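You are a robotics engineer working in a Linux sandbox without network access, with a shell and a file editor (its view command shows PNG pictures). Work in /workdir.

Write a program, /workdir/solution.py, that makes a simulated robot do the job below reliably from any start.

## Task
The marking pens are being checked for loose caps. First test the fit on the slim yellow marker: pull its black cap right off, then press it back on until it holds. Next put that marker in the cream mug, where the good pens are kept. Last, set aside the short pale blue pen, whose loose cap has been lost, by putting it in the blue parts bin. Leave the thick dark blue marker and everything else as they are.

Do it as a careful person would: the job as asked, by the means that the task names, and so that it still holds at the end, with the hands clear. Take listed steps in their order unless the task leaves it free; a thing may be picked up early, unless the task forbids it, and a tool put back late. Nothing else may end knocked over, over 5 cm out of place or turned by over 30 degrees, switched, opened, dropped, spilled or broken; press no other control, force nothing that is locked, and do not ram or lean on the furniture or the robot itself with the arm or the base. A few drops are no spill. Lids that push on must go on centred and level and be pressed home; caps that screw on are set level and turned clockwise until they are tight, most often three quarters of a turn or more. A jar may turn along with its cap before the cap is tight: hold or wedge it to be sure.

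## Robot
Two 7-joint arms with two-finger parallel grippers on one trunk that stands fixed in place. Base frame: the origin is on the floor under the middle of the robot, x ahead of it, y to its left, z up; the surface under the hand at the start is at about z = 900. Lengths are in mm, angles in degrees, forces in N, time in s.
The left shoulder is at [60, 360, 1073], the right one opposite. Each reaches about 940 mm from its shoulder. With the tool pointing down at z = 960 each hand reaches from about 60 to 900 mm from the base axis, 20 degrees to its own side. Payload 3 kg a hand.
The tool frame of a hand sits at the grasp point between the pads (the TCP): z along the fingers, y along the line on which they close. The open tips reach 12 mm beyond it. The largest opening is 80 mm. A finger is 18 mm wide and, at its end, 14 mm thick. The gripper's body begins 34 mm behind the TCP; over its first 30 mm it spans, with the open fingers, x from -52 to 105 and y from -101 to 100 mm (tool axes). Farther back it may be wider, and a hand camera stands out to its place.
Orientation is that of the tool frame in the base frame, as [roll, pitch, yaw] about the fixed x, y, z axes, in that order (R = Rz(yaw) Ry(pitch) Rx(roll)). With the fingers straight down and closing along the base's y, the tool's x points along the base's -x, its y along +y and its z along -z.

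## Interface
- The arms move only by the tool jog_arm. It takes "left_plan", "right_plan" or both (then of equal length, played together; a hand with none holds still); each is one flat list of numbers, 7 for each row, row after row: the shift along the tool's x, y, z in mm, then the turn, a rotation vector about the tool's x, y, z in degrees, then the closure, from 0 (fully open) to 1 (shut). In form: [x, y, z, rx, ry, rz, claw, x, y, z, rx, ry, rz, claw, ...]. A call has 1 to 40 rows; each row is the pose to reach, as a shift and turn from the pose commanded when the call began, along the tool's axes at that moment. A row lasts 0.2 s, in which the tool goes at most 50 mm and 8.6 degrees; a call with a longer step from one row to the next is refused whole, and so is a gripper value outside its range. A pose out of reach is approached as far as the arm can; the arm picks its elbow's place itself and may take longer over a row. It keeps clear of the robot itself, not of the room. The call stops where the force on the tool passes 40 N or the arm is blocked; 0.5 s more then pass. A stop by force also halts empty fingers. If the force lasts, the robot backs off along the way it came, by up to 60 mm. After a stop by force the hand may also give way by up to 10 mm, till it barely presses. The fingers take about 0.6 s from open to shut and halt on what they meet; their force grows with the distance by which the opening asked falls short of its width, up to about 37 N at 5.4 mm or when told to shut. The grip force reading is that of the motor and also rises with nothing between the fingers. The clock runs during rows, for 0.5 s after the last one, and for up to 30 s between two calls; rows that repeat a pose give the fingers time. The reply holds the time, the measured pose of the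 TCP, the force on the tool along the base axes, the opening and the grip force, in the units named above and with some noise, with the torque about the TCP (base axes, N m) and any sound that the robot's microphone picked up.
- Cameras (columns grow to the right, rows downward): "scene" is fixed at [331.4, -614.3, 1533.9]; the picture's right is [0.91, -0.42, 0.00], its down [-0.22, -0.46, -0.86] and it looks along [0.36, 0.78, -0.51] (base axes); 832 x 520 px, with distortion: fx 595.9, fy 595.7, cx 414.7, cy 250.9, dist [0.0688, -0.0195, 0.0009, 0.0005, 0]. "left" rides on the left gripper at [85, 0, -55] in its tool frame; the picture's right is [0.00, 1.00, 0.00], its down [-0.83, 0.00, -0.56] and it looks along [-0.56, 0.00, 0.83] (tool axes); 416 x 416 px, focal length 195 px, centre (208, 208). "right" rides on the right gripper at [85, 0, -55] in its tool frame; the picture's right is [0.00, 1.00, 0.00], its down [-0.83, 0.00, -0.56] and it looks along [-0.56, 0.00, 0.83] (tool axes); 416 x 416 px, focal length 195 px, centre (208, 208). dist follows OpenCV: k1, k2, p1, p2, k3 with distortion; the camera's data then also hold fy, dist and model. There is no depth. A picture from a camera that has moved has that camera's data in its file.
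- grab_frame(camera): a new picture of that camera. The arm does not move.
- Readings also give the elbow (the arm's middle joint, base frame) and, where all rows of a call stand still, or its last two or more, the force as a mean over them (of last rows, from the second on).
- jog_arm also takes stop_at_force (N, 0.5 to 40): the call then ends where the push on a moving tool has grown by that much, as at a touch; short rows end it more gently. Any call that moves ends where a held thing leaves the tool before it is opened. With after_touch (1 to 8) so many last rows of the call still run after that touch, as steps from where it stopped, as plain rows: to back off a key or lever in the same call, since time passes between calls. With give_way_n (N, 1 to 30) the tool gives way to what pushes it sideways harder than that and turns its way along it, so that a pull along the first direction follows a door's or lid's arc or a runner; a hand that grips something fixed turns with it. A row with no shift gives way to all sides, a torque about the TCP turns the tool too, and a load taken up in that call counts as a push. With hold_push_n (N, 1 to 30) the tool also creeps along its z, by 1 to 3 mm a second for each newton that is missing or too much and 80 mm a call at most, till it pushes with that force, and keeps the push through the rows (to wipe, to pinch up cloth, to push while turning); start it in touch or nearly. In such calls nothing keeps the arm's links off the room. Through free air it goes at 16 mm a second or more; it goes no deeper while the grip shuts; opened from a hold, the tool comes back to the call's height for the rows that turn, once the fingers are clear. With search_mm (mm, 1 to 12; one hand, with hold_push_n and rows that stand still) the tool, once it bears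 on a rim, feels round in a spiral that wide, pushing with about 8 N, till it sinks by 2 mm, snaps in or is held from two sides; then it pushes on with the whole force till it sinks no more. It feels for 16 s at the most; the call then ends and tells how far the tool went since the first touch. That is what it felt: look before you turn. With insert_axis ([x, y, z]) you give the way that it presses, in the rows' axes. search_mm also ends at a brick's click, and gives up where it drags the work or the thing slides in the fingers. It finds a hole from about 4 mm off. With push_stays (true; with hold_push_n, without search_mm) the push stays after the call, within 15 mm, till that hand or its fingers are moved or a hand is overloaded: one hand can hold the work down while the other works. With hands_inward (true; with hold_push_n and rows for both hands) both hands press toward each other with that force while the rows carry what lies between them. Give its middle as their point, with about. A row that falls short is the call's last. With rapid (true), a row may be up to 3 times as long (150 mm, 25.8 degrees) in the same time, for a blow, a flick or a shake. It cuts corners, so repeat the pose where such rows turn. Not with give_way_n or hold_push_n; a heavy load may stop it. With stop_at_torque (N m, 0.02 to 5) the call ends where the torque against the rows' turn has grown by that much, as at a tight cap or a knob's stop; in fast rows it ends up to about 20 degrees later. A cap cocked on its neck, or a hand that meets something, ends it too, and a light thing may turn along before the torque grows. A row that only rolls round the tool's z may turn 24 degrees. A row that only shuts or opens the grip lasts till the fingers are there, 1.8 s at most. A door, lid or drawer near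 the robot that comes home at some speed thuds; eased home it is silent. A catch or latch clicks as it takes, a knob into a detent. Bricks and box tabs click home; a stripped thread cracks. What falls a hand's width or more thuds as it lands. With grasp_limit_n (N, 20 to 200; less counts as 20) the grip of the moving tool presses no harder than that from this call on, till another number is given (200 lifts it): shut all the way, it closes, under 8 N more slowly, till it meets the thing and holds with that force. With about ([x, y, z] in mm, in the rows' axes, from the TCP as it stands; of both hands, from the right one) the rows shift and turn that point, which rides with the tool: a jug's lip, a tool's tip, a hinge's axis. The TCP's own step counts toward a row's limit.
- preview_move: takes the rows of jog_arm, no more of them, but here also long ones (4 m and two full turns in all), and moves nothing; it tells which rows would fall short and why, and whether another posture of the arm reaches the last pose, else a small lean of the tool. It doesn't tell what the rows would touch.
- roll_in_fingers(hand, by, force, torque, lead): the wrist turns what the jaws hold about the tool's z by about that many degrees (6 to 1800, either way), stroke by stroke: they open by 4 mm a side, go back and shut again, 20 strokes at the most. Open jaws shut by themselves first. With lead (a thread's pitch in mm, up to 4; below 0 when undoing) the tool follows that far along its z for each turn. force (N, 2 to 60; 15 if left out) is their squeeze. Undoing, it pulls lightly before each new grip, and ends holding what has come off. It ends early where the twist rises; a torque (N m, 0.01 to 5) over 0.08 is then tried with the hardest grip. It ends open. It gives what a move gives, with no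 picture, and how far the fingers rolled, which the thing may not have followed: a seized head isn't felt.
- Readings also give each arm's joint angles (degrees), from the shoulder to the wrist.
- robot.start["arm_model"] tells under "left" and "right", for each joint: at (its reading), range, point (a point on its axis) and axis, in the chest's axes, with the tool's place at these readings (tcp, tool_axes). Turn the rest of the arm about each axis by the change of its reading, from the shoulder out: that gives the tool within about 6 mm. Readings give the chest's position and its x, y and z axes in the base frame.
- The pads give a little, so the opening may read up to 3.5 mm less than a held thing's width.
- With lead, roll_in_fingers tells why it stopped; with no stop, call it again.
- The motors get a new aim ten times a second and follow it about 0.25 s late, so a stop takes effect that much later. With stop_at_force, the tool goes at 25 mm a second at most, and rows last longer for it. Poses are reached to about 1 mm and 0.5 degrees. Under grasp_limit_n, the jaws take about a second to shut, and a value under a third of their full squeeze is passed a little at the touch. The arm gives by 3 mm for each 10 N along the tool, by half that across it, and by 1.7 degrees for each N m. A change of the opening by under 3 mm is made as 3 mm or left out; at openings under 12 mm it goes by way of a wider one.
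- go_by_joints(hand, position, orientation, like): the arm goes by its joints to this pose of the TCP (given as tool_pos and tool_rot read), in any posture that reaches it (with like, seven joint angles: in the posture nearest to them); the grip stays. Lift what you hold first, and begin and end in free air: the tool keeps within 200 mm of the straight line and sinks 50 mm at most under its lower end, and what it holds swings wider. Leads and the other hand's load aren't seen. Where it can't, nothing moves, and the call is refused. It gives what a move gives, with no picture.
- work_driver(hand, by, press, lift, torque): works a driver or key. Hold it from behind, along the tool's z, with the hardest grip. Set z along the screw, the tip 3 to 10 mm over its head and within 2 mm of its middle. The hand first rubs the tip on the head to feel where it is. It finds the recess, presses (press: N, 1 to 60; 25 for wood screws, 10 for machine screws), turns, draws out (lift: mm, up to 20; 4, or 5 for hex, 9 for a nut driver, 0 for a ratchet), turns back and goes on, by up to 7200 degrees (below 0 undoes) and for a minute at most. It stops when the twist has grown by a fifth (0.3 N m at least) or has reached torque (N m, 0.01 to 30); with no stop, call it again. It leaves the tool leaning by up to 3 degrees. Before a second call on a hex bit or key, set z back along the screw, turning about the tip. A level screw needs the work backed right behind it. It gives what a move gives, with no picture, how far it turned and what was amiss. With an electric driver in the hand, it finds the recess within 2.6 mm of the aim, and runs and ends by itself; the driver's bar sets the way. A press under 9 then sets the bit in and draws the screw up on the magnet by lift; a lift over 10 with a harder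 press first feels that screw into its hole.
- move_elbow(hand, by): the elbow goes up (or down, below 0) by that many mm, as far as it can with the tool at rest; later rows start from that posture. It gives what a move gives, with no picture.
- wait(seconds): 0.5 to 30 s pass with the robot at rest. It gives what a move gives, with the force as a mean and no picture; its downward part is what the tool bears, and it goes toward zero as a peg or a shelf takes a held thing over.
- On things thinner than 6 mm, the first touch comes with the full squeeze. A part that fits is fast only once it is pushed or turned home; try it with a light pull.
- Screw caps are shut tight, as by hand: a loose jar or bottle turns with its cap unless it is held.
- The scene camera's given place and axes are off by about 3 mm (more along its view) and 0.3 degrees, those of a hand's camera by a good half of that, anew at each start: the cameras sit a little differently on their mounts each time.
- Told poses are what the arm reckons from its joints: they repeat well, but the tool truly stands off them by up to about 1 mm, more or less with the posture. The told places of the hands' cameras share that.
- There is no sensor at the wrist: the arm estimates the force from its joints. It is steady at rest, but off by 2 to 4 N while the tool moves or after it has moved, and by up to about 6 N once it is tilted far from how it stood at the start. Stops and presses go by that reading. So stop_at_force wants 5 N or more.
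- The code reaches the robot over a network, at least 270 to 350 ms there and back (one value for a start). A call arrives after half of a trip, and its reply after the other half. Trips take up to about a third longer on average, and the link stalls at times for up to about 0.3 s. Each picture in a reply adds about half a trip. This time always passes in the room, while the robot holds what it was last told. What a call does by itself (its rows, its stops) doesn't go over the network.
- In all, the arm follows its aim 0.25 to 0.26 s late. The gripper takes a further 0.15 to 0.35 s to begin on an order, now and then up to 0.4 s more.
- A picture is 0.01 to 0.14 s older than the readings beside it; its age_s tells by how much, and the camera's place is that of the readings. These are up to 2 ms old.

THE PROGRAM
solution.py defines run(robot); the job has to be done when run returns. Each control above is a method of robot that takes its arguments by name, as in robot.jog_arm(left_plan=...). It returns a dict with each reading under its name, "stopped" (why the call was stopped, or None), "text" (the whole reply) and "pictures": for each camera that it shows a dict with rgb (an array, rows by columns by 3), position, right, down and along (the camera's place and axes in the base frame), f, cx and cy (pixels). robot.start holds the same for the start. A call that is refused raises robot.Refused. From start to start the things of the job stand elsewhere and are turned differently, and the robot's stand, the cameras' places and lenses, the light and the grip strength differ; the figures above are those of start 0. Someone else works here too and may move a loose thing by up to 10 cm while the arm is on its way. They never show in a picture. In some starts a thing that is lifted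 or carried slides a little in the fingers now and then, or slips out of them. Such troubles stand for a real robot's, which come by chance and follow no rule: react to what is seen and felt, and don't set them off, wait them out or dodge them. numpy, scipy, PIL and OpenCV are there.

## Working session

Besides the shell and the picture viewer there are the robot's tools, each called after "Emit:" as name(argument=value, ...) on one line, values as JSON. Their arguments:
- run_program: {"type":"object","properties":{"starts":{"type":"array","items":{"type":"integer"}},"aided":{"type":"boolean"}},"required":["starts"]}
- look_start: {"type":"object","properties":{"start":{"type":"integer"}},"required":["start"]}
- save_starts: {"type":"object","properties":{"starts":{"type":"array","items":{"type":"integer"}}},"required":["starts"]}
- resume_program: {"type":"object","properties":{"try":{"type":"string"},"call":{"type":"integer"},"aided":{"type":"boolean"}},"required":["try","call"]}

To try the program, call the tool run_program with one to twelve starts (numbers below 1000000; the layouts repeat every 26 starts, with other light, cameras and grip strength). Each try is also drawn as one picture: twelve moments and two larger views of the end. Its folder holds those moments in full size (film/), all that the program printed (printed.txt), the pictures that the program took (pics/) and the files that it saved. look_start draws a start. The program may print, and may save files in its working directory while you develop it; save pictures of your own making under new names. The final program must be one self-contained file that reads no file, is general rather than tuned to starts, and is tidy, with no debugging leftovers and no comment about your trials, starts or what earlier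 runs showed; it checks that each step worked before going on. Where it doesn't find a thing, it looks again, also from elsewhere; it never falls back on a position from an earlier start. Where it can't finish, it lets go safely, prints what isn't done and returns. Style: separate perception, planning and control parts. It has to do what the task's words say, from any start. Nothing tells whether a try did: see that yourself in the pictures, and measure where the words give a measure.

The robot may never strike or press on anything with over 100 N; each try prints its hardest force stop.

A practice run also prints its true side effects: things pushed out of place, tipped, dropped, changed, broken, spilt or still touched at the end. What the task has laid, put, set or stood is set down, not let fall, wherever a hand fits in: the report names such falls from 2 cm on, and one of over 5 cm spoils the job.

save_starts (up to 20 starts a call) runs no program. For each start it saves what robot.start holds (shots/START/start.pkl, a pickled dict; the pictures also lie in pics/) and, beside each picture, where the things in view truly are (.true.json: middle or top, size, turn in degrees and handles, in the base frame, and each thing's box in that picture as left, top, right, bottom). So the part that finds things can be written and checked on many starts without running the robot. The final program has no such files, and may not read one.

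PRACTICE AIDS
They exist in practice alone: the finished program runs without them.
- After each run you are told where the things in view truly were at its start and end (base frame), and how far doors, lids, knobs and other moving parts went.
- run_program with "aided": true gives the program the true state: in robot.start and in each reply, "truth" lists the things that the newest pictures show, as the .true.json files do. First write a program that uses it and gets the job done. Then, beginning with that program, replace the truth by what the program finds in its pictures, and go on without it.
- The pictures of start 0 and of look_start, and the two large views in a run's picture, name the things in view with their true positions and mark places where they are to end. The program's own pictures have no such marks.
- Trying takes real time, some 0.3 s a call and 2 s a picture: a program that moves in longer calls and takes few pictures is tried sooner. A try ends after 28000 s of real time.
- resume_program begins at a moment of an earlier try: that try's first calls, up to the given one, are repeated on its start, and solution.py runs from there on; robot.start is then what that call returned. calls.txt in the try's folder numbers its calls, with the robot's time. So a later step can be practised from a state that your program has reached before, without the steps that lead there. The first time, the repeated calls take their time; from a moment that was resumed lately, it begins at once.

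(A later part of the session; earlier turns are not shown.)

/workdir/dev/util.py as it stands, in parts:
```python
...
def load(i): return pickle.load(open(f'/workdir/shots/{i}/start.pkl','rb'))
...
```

```bash
cd /workdir && cut -c1-170 runs/008_start0/log.txt; grep -n -A32 "> lower_into_bin" runs/008_start15/log.txt | head -60 | cut -c1-200; tail -12 runs/008_start15/log.txt | cut -c1-300
```

```text
> look_around
> look_around
1 t8 L[713.9,102.1,1125.1] F[1,0,1] w79.9 r[441.7,-198.3,1330.6] F[-0,1,-0] w79.9  
2 PIC p01_left 
= look_at_mug mug [713.8,100.4] bin [900.2,67.5,0]
> take_end
> hover_over
= plan_grasp right [644.2,13.6,913,23.2] 35 True pen [649.7,15.9]
3 t12 L[471.1,320.3,1189.9] F[1,1,-1] w79.9 R[667.5,23.2,1044.4] F[0,-0,2] w79.9  
4 PIC p02_right 
= plan_grasp right [641,9.7,913,25.2] 35 True pen [646.4,12.3]
= plan_grasp right [641,9.7,913,25.2] 35 True pen [646.4,12.3]
> try_grasp
5 t15 l[471.3,320.7,1189.6] F[0,2,-1] w79.9 R[667.4,23.5,1044.4] F[0,-0,1] w34.6  
6 t16 l[471.1,320.5,1189.6] F[-0,1,1] w79.9 R[640.7,9.2,1036.1] F[1,1,0] w34.6  
7 t20 l[471.2,320.6,1189.6] F[-0,1,0] w79.9 R[640.9,10.2,954.7] F[1,-0,1] w34.6  
8 PIC p03_right 
= still_lies_there True
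9 t24 l[471.2,320.6,1189.5] F[-0,1,0] w79.9 R[640.3,9.6,912.8] F[1,0,2] w34.6  
10 t25 l[471.2,320.6,1189.6] F[-0,1,0] w79.9 R[640.6,9.4,912.6] F[1,0,2] w17.8  
11 t27 l[471.3,320.6,1189.5] F[-1,1,1] w79.9 R[640.8,9.5,1034.9] F[1,1,0] w17.8  
12 t29 L[471.2,320.5,1189.6] F[-1,1,1] w0.0 r[640.8,9.6,1034.9] F[1,1,1] w17.8  
13 t33 L[609.4,89.2,1182.3] F[-1,-0,1] w0.0 R[610.4,-49.4,1051.1] F[1,-0,0] w17.8  
14 PIC p04_right  bullet marker in right [-20,-0.5,4.5] tilt46; bullet marker cap in right [-55.4,-1.3,4.4] tilt46;
15 PIC p05_left  bullet marker in right [-20,-0.5,4.5] tilt46; bullet marker cap in right [-55.4,-1.3,4.4] tilt46;
16 t35 L[611,28.3,1120.3] F[-1,-2,1] w0.0 r[610.6,-49.9,1051] F[1,-0,0] w17.8  
17 t37 L[610.6,14.5,1106.3] F[-1,-0,1] w0.0 r[610.6,-49.9,1050.5] F[2,-2,-1] w17.8 STOP 
18 t39 L[611,12.7,1105.6] F[-0,-2,-1] w0.0 r[611.4,-51.6,1049.2] F[-0,-2,-0] w17.8 STOP 
19 t40 L[610.4,23.9,1115.1] F[-2,-1,0] w0.0 r[611.5,-51.8,1049.2] F[-0,-1,-0] w17.8  
20 t42 L[610.4,24,1115.3] F[-2,-1,1] w41.3 r[611.4,-51.6,1049.3] F[-0,-1,-0] w17.8  
21 t44 L[611.1,-1.7,1091.4] F[-0,-1,0] w41.3 r[611.3,-51.6,1049.3] F[-0,-1,-0] w17.8  
22 t46 L[611.5,-1.4,1091.6] F[2,-1,0] w15.9 r[611,-51.5,1049.2] F[-2,-1,-1] w17.8  
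23 PIC p06_right  bullet marker in left [-1.3,-0.3,44.7] tilt46; bullet marker in right [-20.7,0.1,3.9] tilt46; bullet marker cap in left [0,0.5,9.3] tilt46; bullet marke
> test_cap
24 t50 L[610.7,40.7,1133.6] F[-1,-0,0] w15.4 r[611.4,-51.6,1049.3] F[-0,0,0] w17.8  heard: pop
25 PIC p07_right  bullet marker in right [-20.7,-0.3,4.1] tilt46; bullet marker cap in left [-0,0.4,22.1] tilt46;
26 t56 L[612.6,4.5,1097] F[0,0,1] w15.4 r[611.8,-55.1,1045.6] F[-1,-2,-0] w17.8 STOP heard: snap
27 PIC p08_right  bullet marker in left [-0.9,-0.6,57.6] tilt46; bullet marker in right [-20.9,0.1,4.5] tilt46; bullet marker cap in left [-1,-0.6,22.3] tilt46; bullet ma
28 t58 L[611.2,6.2,1098.6] F[3,-4,-2] w15.4 r[611,-53.6,1047] F[-2,2,3] w17.8  
29 t59 L[611.8,4.7,1097.3] F[2,0,1] w15.4 r[611.6,-55.1,1045.8] F[-2,-0,0] w17.8  
> let_left_have
30 t61 l[611.2,4.5,1097.2] F[-1,-1,-0] w15.4 R[612.5,-55.5,1045.8] F[0,-0,-0] w40.8  
31 t62 l[611.4,4.4,1096.9] F[-1,-1,-1] w15.4 R[612.4,-97.1,1088.7] F[0,-1,-0] w40.8  
32 t65 L[610.9,4.3,1125.4] F[-0,-2,-2] w15.4 R[448.8,-300.1,1190.8] F[2,1,-0] w40.8  
> stand_in_mug
33 t69 L[713.5,100.7,1124.1] F[0,2,0] w15.4 r[449,-299.8,1191.1] F[1,1,1] w40.8  
34 PIC p09_left  bullet marker in left [-1.3,-0.4,58.1] tilt1; bullet marker cap in left [-1.5,-0.3,22.1] tilt1;
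= look_at_mug mug [713.8,99.3] bin [900.2,67.5,0]
35 t70 L[714,99.4,1092.6] F[-0,1,0] w15.4 r[448.6,-299.8,1191.2] F[1,1,-0] w40.8  
36 t75 L[713.6,99.3,1008.8] F[-1,-0,0] w15.4 r[449,-299.9,1191.1] F[0,0,-0] w40.8 STOP 
37 t76 L[713.9,99.1,1008.8] F[0,-0,1] w15.4 r[449,-299.9,1191.1] F[1,0,-0] w40.8 STOP 
38 t78 L[713.9,99.1,1008.8] F[0,0,1] w27.3 r[449,-299.9,1191.1] F[1,0,-0] w40.8  
39 t80 L[713.8,99.8,1124.7] F[1,1,-1] w27.3 r[449.1,-299.9,1191] F[1,0,-0] w40.8  
40 PIC p10_left 
= look_at_mug mug [713.8,99.9] bin [900.2,67.5,0]
= marker_in_mug 241.40548706054688
41 t82 L[740,122.2,1230] F[0,-1,-3] w27.3 r[449.1,-300,1191] F[1,1,0] w40.8  
42 PIC p11_left 
= look_at_bin mug [713.8,99.9] bin [900.2,69.2,1.5]
= choose_tail_hold Hold(overlap=18.0, angle=20.0)
> take_end
> hover_over
= plan_grasp right [585.5,-128,913,213.8] 39 True pen [574.7,-135.2]
43 t92 L[527.3,277.7,1197] F[1,-2,1] w27.3 R[540.8,-176,1075.9] F[1,-1,1] w40.8  
44 t94 L[470.2,320.6,1191.2] F[0,-1,0] w27.3 R[564.1,-141.8,1045.6] F[0,0,1] w40.8  
45 PIC p12_right 
= plan_grasp right [585.4,-128,913,213.7] 39 True pen [574.6,-135.2]
= plan_grasp right [585.4,-128,913,213.7] 39 True pen [574.6,-135.2]
> try_grasp
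46 t96 l[470.4,320.3,1191] F[0,-1,0] w27.3 R[564.1,-141.8,1045.5] F[0,0,1] w37.8  
47 t98 l[470.4,320.3,1191] F[-0,1,-0] w27.3 R[585.2,-127.9,1035.6] F[1,0,1] w37.8  
48 t103 l[470.4,320.3,1191] F[-0,1,-0] w27.3 R[586,-127.7,954.9] F[1,-1,2] w37.8  
49 PIC p13_right 
= still_lies_there True
50 t106 l[470.5,320.3,1191] F[0,0,-0] w27.3 R[585.1,-128,912.5] F[2,-0,3] w37.8  
51 t108 l[470.4,320.3,1191] F[-0,-0,-0] w27.3 R[585.2,-128,912.5] F[2,-0,3] w22.1  
52 t110 l[470.6,320.3,1191] F[-0,-0,1] w27.3 R[585.1,-127.8,1035.2] F[1,0,0] w22.1  
53 t112 L[470.1,320.4,1190.9] F[-0,0,-0] w0.0 r[585.2,-127.7,1035] F[1,0,0] w22.1  
54 t117 L[543.9,67.8,1162.7] F[-0,-0,-1] w0.0 R[544.9,-50.4,1050.1] F[1,-1,0] w22.1  
55 PIC p14_right  flux pen in right [-3.8,-1.1,2.5] tilt135;
56 PIC p15_left  flux pen in right [-3.8,-1.1,2.5] tilt135;
57 t119 L[545.1,5.3,1101] F[1,-1,1] w0.0 r[545.3,-50.5,1050.2] F[1,-1,1] w22.1  
58 t121 L[545.1,-10,1086.3] F[-0,-1,1] w0.0 r[545.5,-51.2,1049.6] F[1,-1,1] w22.1 STOP 
59 t123 L[545.3,-10.6,1084.7] F[-1,-1,1] w0.0 r[545.8,-52.2,1048.4] F[1,-1,0] w22.1 STOP 
60 t124 L[544.3,-0.7,1095.9] F[1,-4,-2] w0.0 r[545.7,-52.1,1048.7] F[1,-1,0] w22.1  
61 t126 L[544.4,-0.6,1095.7] F[2,-4,-2] w44.8 r[545.7,-52.1,1048.7] F[1,-1,0] w22.1  
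62 t129 L[544.6,-21.6,1073.3] F[-1,-0,1] w44.8 r[545.8,-52.1,1048.6] F[0,-1,0] w22.1  
63 t130 L[545.7,-21.7,1073.3] F[2,-1,1] w22.7 r[545.5,-52.3,1048.5] F[-2,-2,-0] w22.1  
64 PIC p16_right  flux pen in left [11.1,0,34] tilt135; flux pen in right [-3.4,-0.5,2.7] tilt135;
> let_left_have
65 t133 l[545.2,-22.1,1073.1] F[0,-2,2] w22.7 R[545.4,-52.4,1048.5] F[1,-1,0] w45.1  
66 t134 l[544.9,-22.3,1073.5] F[0,-2,1] w22.7 R[546,-94.9,1090.9] F[0,1,1] w45.1  
67 t137 L[544.7,-21.5,1124.7] F[0,-1,-2] w22.7 R[449,-299.7,1191.5] F[0,1,0] w45.1  
> lower_into_bin
= plan_bin_entry [830,84,974,-80,7,-8] fall 28.3
68 t144 L[809.3,103.6,1108.8] F[-0,2,-1] w21.6 r[449,-299.3,1191.8] F[1,0,1] w45.1  
69 PIC p17_left  flux pen in left [9.7,0.2,35.9] tilt168;
= look_at_bin mug [713.8,99.9] bin [901.3,68.6,0.4]
70 t151 L[829.8,83.9,978.6] F[1,-0,-0] w21.6 r[449.4,-299.2,1191.7] F[0,-0,1] w45.1 STOP 
71 t152 L[830.6,83,977.9] F[1,-1,1] w21.3 r[449.4,-299.2,1191.6] F[1,-0,1] w45.1 STOP 
72 t154 L[830.5,83.1,977.9] F[0,-1,1] w32.4 r[449.4,-299.2,1191.6] F[1,-0,1] w45.1  
73 t156 L[809.5,104.7,1108.8] F[-1,0,-1] w32.4 r[449.5,-299.2,1191.6] F[0,-0,2] w45.1  
74 t159 L[754.9,120.6,1230.1] F[-0,0,-1] w32.4 r[449.7,-299.3,1191.4] F[1,0,0] w45.1  
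75 PIC p18_left 
= look_at_bin mug [713.8,99.9] bin [900.8,68.6,0.4]
= pen_in_bin 894.2052612304688
> clear_hands
76 t163 L[470.4,320.8,1190.8] F[1,0,2] w32.4 r[449.7,-299.3,1191.3] F[1,-0,1] w45.1  
77 t164 l[470.4,321.2,1191] F[0,0,1] w32.4 R[449.3,-299.3,1190.5] F[0,0,2] w45.1  
94:> lower_into_bin
95-= plan_bin_entry [861,87,998,-14,15,-4] fall 45.3
96-68 t157 L[828.4,94.5,1117] F[-1,1,1] w22.6 r[450.8,-300.4,1190.5] F[-2,-1,1] w45.2  
97-69 PIC p17_left  flux pen in left [11.9,0.2,41.3] tilt176;
98-= look_at_bin mug [705.2,371.1] bin [937.4,69.6,165.1]
99-70 t160 L[833.9,93.1,1099.5] F[-1,1,3] w22.6 r[451,-300.4,1190.3] F[-1,-1,0] w45.2 STOP 
100-71 t161 L[834,93.3,1099.4] F[-0,0,2] w22.6 r[450.9,-300.4,1190.4] F[-1,-0,1] w45.2 STOP 
101-72 t162 L[827.5,95,1116.3] F[-1,1,-0] w22.6 r[450.8,-300.4,1190.4] F[-1,-0,1] w45.2  
102-= plan_bin_entry [868,104,998,-21,15,-6] fall 45.6
103-73 t174 L[835,114.9,1117.6] F[-1,-0,2] w22.6 r[451,-300.2,1190.4] F[-1,-0,1] w45.2  
104-74 PIC p18_left  flux pen in left [12.3,0.9,40.8] tilt175;
105-= look_at_bin mug [705.2,371.1] bin [937.4,69.6,164.8]
106-75 t176 L[840.3,112.8,1099.4] F[-0,1,3] w22.6 r[451,-300.5,1190.4] F[-1,-0,1] w45.2 STOP 
107-76 t178 L[840.7,113.2,1099.3] F[1,1,3] w22.6 r[450.9,-300.4,1190.4] F[-2,-1,0] w45.2 STOP 
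108-77 t179 L[834.7,116.1,1115.8] F[-2,1,3] w22.6 r[450.9,-300.4,1190.4] F[-2,-0,1] w45.2  
109-= plan_bin_entry [860,86,998,-14,15,-4] fall 45.3
110-78 t191 L[828.3,93.8,1116.8] F[-2,0,1] w22.6 r[451.1,-300.4,1190.3] F[-2,-0,1] w45.2  
111-79 PIC p19_left  flux pen in left [13.4,-0.2,39.6] tilt173;
112-= look_at_bin mug [705.2,371.1] bin [937.4,69.6,165.1]
113-80 t194 L[831.4,92.6,1105.6] F[-2,1,2] w22.6 r[450.9,-300.5,1190.4] F[-2,-0,0] w45.2 STOP 
114-81 t195 L[831.7,93.1,1105.3] F[-1,1,3] w22.6 r[451.1,-300.4,1190.3] F[-1,-0,0] w45.2 STOP 
115-82 t196 L[827.6,93.3,1115.8] F[-0,0,2] w22.6 r[451.3,-300.5,1190.2] F[-1,0,1] w45.2  
116-= plan_bin_entry [868,104,998,-21,15,-6] fall 45.6
117-83 t206 L[835.5,115.8,1118.2] F[-3,-2,1] w22.6 r[450.9,-300.4,1190.4] F[-1,0,0] w45.2  
118-84 PIC p20_left  flux pen in left [14.6,0.5,39.7] tilt172;
119-= look_at_bin mug [705.2,371.1] bin [937.4,69.6,164.8]
120-85 t208 L[839.2,114.4,1105.2] F[-2,1,2] w22.6 r[450.9,-300.5,1190.3] F[-1,0,0] w45.2 STOP 
121-86 t210 L[839.3,114.8,1105.2] F[-1,2,3] w22.6 r[450.9,-300.5,1190.4] F[-1,0,0] w45.2 STOP 
122-87 t211 L[835.3,115.9,1115.7] F[-2,1,0] w22.6 r[451.2,-300.4,1190.3] F[-1,0,0] w45.2  
123-= plan_bin_entry [860,86,998,-14,15,-4] fall 45.3
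124-88 t221 L[828.4,94.5,1117.6] F[-1,2,2] w22.6 r[451,-300.2,1190.4] F[-1,0,1] w45.2  
125-89 PIC p21_left  flux pen in left [15.2,-0.4,39] tilt170;
126-= look_at_bin mug [705.2,371.1] bin [937.4,69.6,164.8]
--
181:> lower_into_bin
182-= plan_bin_entry [860,86,998,-14,15,-4] fall 45.3
183-131 t324 L[805.9,86,1118.3] F[0,1,1] w22.6 r[449.7,-300.3,1190.9] F[-1,-1,1] w45.2  left hand out of reach, approached as far as the arm can: row 15 (row 15: joint 1 at its end (1 is at the should
184-> clear_hands
185-132 t325 l[806,86.2,1118.2] F[1,1,1] w22.6 R[449.5,-300.3,1189.8] F[-1,-1,1] w45.2  
186-133 t326 L[790.8,95.6,1175.2] F[-1,0,1] w22.6 r[449.4,-300.2,1189.9] F[-1,-0,1] w45.2  
187-> set_down
188-134 t329 L[560.9,-21.2,1173.8] F[-2,-0,2] w22.6 r[449.9,-300,1189.7] F[-1,0,1] w45.2  
189-135 t338 L[560.3,-20.8,975.3] F[-1,-0,2] w22.6 r[449.7,-300.1,1189.8] F[-1,0,2] w45.2 STOP 
190-136 t339 L[559.6,-20.9,975] F[-1,-0,2] w22.6 r[449.5,-300.1,1189.9] F[-2,-0,2] w45.2 STOP 
191-137 t342 L[560.1,-20.6,974.9] F[-2,-0,2] w44.9 r[449.7,-300,1189.8] F[-2,-0,2] w45.2  heard: thud
192-138 t343 L[559.9,-20.4,1060.3] F[0,-1,1] w44.9 r[449.7,-300,1189.9] F[-2,0,2] w45.2  
193-139 t346 L[470.8,320.1,1190.5] F[-0,1,1] w44.9 r[449.8,-299.8,1189.9] F[-1,0,2] w45.2  
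194-140 t352 L[757.5,129,1230] F[-1,1,2] w44.9 r[450.3,-300.2,1189.9] F[-1,1,1] w45.2  
195-141 PIC p31_left 
196-= look_at_bin mug [705.2,371.1] bin [937.4,70.2,165.1]
197-= choose_tail_hold Hold(overlap=12.0, angle=20.0)
198-> take_end
199-> hover_over
200-> look_around
201-142 t360 L[520.3,249.1,1219.4] F[-2,-0,2] w44.9 R[519.9,-160.8,1220.1] F[-0,0,2] w45.2  
202-143 PIC p32_scene 
203-144 PIC p33_left 
204-145 PIC p34_right 
205-= plan_grasp right [574.2,-16.8,913,29.8] 39 True pen [585.5,-10.4]
206-146 t366 L[470.2,320,1189.5] F[-1,-1,2] w44.9 R[595.3,-4.7,1045.4] F[-1,0,0] w45.2  
= plan_bin_entry [860,86,998,-14,15,-4] fall 45.3
209 t515 L[805.1,84.1,1117.6] F[-2,0,1] w22.6 r[450.4,-299.7,1190.9] F[-2,0,1] w45.2  left hand out of reach, approached as far as the arm can: row 15 (row 15: joint 1 at its end (1 is at the shoulder); short by 6.0 mm and 2.0 degrees)
> clear_hands
210 t516 l[805.2,84.2,1117.5] F[-1,0,1] w22.6 R[450.4,-299.7,1190.2] F[-1,0,1] w45.2  
211 t518 L[789.4,93.6,1174.6] F[-1,-0,4] w22.6 r[450,-299.6,1190.2] F[-2,-0,1] w45.2  
> set_down
212 t521 L[561.3,-19.8,1175.2] F[-1,2,2] w22.6 r[450.2,-299.8,1190.1] F[-1,-0,1] w45.2  
213 t530 L[560.6,-19.8,974.1] F[-0,-0,2] w22.6 r[450.2,-299.8,1190.1] F[-1,-0,2] w45.2 STOP 
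214 t532 L[561,-19.6,973.6] F[-0,-0,1] w22.6 r[450.2,-299.8,1190.1] F[-2,-1,1] w45.2 STOP 
215 t534 L[561.1,-19.6,973.7] F[-1,-0,2] w44.9 r[450.2,-299.8,1190.1] F[-2,-1,1] w45.2  
216 t535 L[560.8,-18.7,1060.3] F[-1,-0,1] w44.9 r[450.4,-299.7,1190] F[-2,-0,2] w45.2  
217 t538 L[467.7,318.3,1189] F[0,0,0] w44.9 r[450.3,-299.8,1189.9] F[-0,0,2] w45.2  
```

View /workdir/runs/008_start0/film.png

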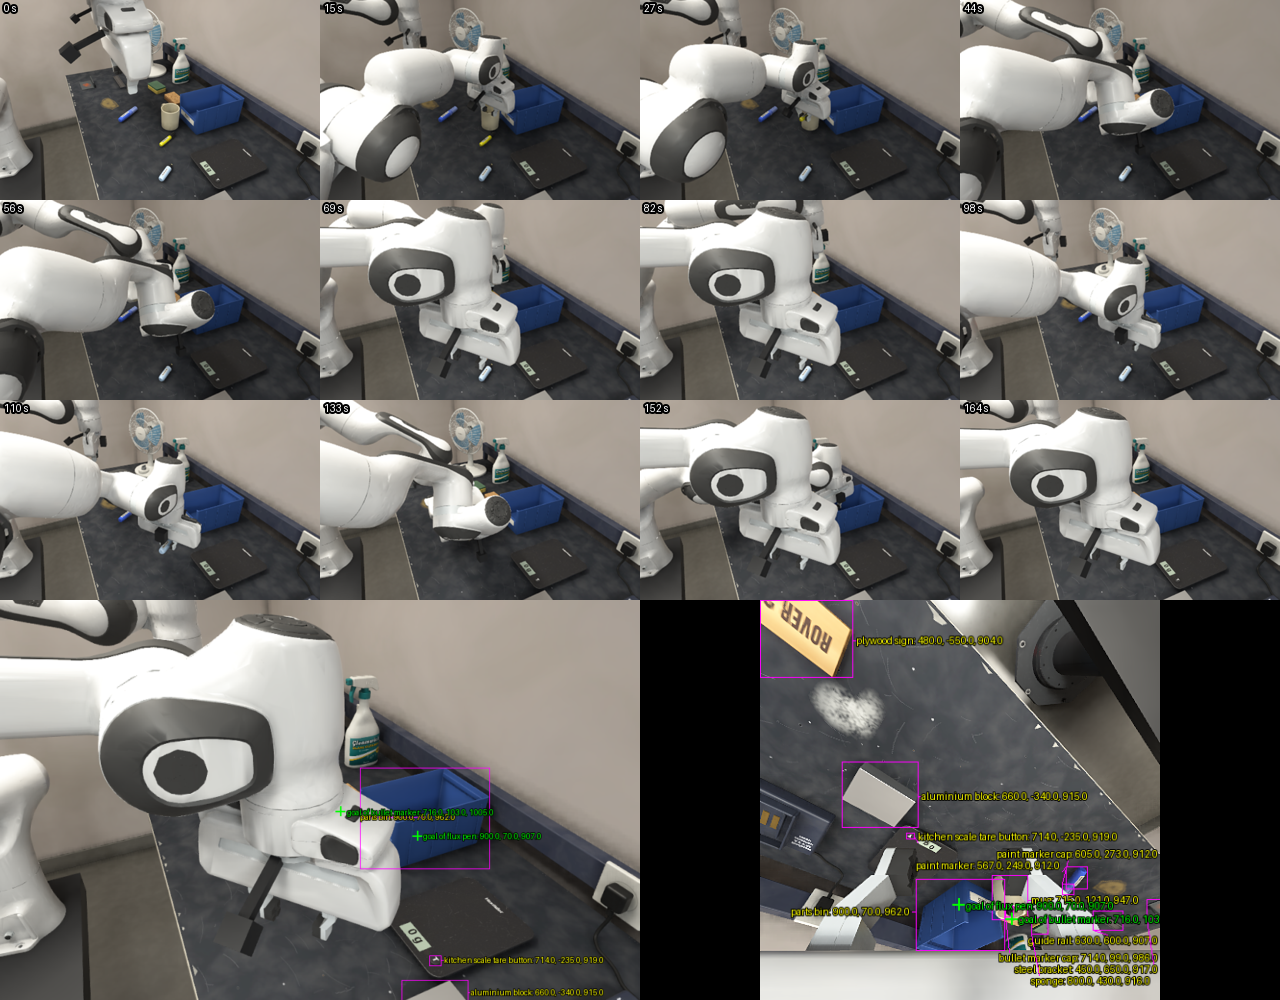

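```bash
cd /workdir && sed -n '/test_cap/,/let_left/p' runs/008_start15/log.txt | head -9| cut -c1-200; grep -m1 -B8 test_cap runs/008_start15/log.txt | cut -c1-220; python3 - <<'E'
import pickle,glob,numpy as np
for f in sorted(glob.glob('runs/008_start15/p*_left.pkl')):
    s=pickle.load(open(f,'rb'))['state'];print(f[-12:-4],np.round(s['left_tool_pos']),np.round(s['left_joint angles']),np.round(s['left_elbow']),np.round(s['right_joint angles']))
E
cd dev; python3 - <<'E'
import pickle,cv2,numpy as np
ims=[pickle.load(open(f'../runs/008_start0/{n}.pkl','rb'))['pic']['rgb'][:,:,::-1] for n in 'p03_right p04_right p05_left p06_right p07_right p09_left p10_left p18_left'.split()]
cv2.imwrite('z.png',np.vstack([np.hstack(ims[:4]),np.hstack(ims[4:])]))
E
```

```text
> test_cap
24 t50 L[609.9,40.2,1130.7] F[-2,0,-1] w16.4 r[609.8,-52.4,1048.5] F[-1,2,2] w17.9  heard: pop
25 PIC p07_right  bullet marker in right [-18.3,-0.1,4.8] tilt46; bullet marker cap in left [-1.7,0.2,9.8] tilt46;
26 t57 L[610.6,-5.8,1085.4] F[0,3,1] w16.4 r[610.5,-56.1,1045.6] F[-2,2,1] w17.9 STOP heard: snap
27 PIC p08_right  bullet marker in left [-2.2,0.4,45.7] tilt46; bullet marker in right [-18.1,-0.4,4.6] tilt46; bullet marker cap in left [-1.9,0.4,9.6] tilt46; bullet marker cap in right [-54.1,-0.3,
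28 t58 L[609.9,-4,1086.6] F[1,-2,-2] w16.4 r[609.5,-54.2,1046.7] F[-4,4,3] w17.9  
29 t60 L[610.4,-5.8,1085.5] F[0,0,0] w16.4 r[610,-55.8,1045.5] F[-4,1,0] w17.9  
> let_left_have
16 t35 L[610.1,27,1119.2] F[-2,2,0] w0.0 r[609.6,-49.7,1050.2] F[0,1,1] w17.9  
17 t37 L[609.7,12.5,1104.2] F[-2,1,1] w0.0 r[609.7,-50.8,1049.5] F[0,1,0] w17.9 STOP 
18 t38 L[610.1,11.1,1103.1] F[-3,2,1] w0.0 r[609.7,-52.2,1048.5] F[-0,1,0] w17.9 STOP 
19 t40 L[610,20.9,1113.1] F[-2,0,-1] w0.0 r[609.8,-52.3,1048.4] F[-0,2,1] w17.9  
20 t41 L[609.8,21,1113.5] F[-2,1,-1] w40.6 r[609.8,-52.4,1048.6] F[-0,1,1] w17.9  
21 t44 L[609.2,-2.7,1088.4] F[-2,2,-0] w40.6 r[609.8,-52.4,1048.6] F[-1,2,1] w17.9  
22 t45 L[609.9,-2,1088.6] F[1,2,1] w16.4 r[609.4,-52.3,1048.5] F[-2,1,1] w17.9  
23 PIC p06_right  bullet marker in left [-2,0.4,45.7] tilt46; bullet marker in right [-18.3,-0.6,4.7] tilt46; bullet marker cap in left [-1.6,0.2,9.6] tilt46; bullet marker cap in right [-54.3,-0.6,5.3] tilt46;
> test_cap
p01_left [ 697.  366. 1124.] [  2.  14.  -3.  92.   1.  74. -46.] [ 219.  358. 1358.] [ 8.  4.  6. 86. -0. 90. 14.]
p05_left [ 610.   89. 1182.] [ 21.   2.  -5. 108.  49.  66. -94.] [ 148.  335. 1386.] [ -17.   13.   41.  116.   48.   46. -100.]
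p09_left [ 703.  372. 1126.] [ 13.  16. -16.  90.   4.  74. -49.] [ 223.  346. 1356.] [-33. -37.  32. 130.  19.  83. -49.]
p10_left [ 704.  372. 1125.] [ 14.  16. -18.  90.   5.  74. -49.] [ 225.  344. 1355.] [-33. -37.  32. 130.  19.  83. -49.]
p11_left [ 759.  130. 1231.] [ 24.  36. -12.  45.   8.  91.  -3.] [ 297.  272. 1279.] [-33. -37.  32. 130.  19.  83. -49.]
p15_left [ 592.   68. 1163.] [ 47.   0. -28. 113.  50.  61. -95.] [ 139.  333. 1389.] [ -14.   10.   38.  119.   52.   47. -103.]
p17_left [ 828.   94. 1117.] [ 39.  53. -45.  45.  36.  76.  -6.] [ 321.  225. 1216.] [-31. -36.  31. 130.  17.  82. -48.]
p18_left [ 835.  115. 1118.] [ 37.  51. -42.  48.  35.  74. -14.] [ 321.  234. 1224.] [-31. -36.  31. 130.  17.  82. -48.]
p19_left [ 828.   94. 1117.] [ 38.  52. -42.  46.  34.  75.  -5.] [ 319.  226. 1220.] [-31. -36.  31. 130.  17.  82. -48.]
p20_left [ 836.  116. 1118.] [ 36.  50. -40.  48.  34.  73. -14.] [ 320.  236. 1227.] [-31. -36.  31. 130.  17.  82. -48.]
p21_left [ 828.   94. 1118.] [ 37.  52. -40.  45.  32.  75.  -4.] [ 321.  230. 1219.] [-31. -36.  31. 130.  17.  82. -48.]
p22_left [ 757.  130. 1230.] [ 32.  39. -30.  44.  19.  93.  -6.] [ 296.  258. 1274.] [-31. -36.  31. 130.  17.  82. -48.]
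p24_left [ 521.  250. 1218.] [ 52. -25. -31. 120. -16.  74.  26.] [  52.  440. 1389.] [-42. -30.  53. 115.  23.  77.   5.]
p29_left [ 544.   68. 1163.] [104. -37. -72. 126.   5.  42. -65.] [ 178.  504. 1341.] [ -96.   -2.  120.  127.   61.   49. -106.]
p31_left [ 758.  129. 1230.] [ 32.  38. -29.  44.  19.  93.  -6.] [ 295.  259. 1276.] [-127.   37.  147.  130.  -20.   83.  -12.]
p33_left [ 520.  249. 1219.] [ 51. -24. -30. 120. -16.  75.  26.] [  51.  435. 1391.] [-110.   20.  142.  115.  -17.   75.   36.]
p38_left [ 555.   67. 1163.] [106. -33. -74. 123.  11.  44. -68.] [ 178.  485. 1350.] [-115.   -3.  138.  125.   61.   50. -107.]
p40_left [ 757.  130. 1230.] [ 33.  38. -30.  44.  19.  92.  -6.] [ 294.  258. 1276.] [-126.   38.  146.  130.  -20.   83.  -12.]
p42_left [ 520.  248. 1219.] [ 50. -25. -30. 120. -15.  74.  26.] [  49.  437. 1390.] [-109.   20.  141.  115.  -18.   75.   36.]
p47_left [ 556.   68. 1163.] [105. -32. -74. 123.  12.  44. -70.] [ 175.  482. 1353.] [-114.   -3.  138.  125.   61.   51. -107.]
```

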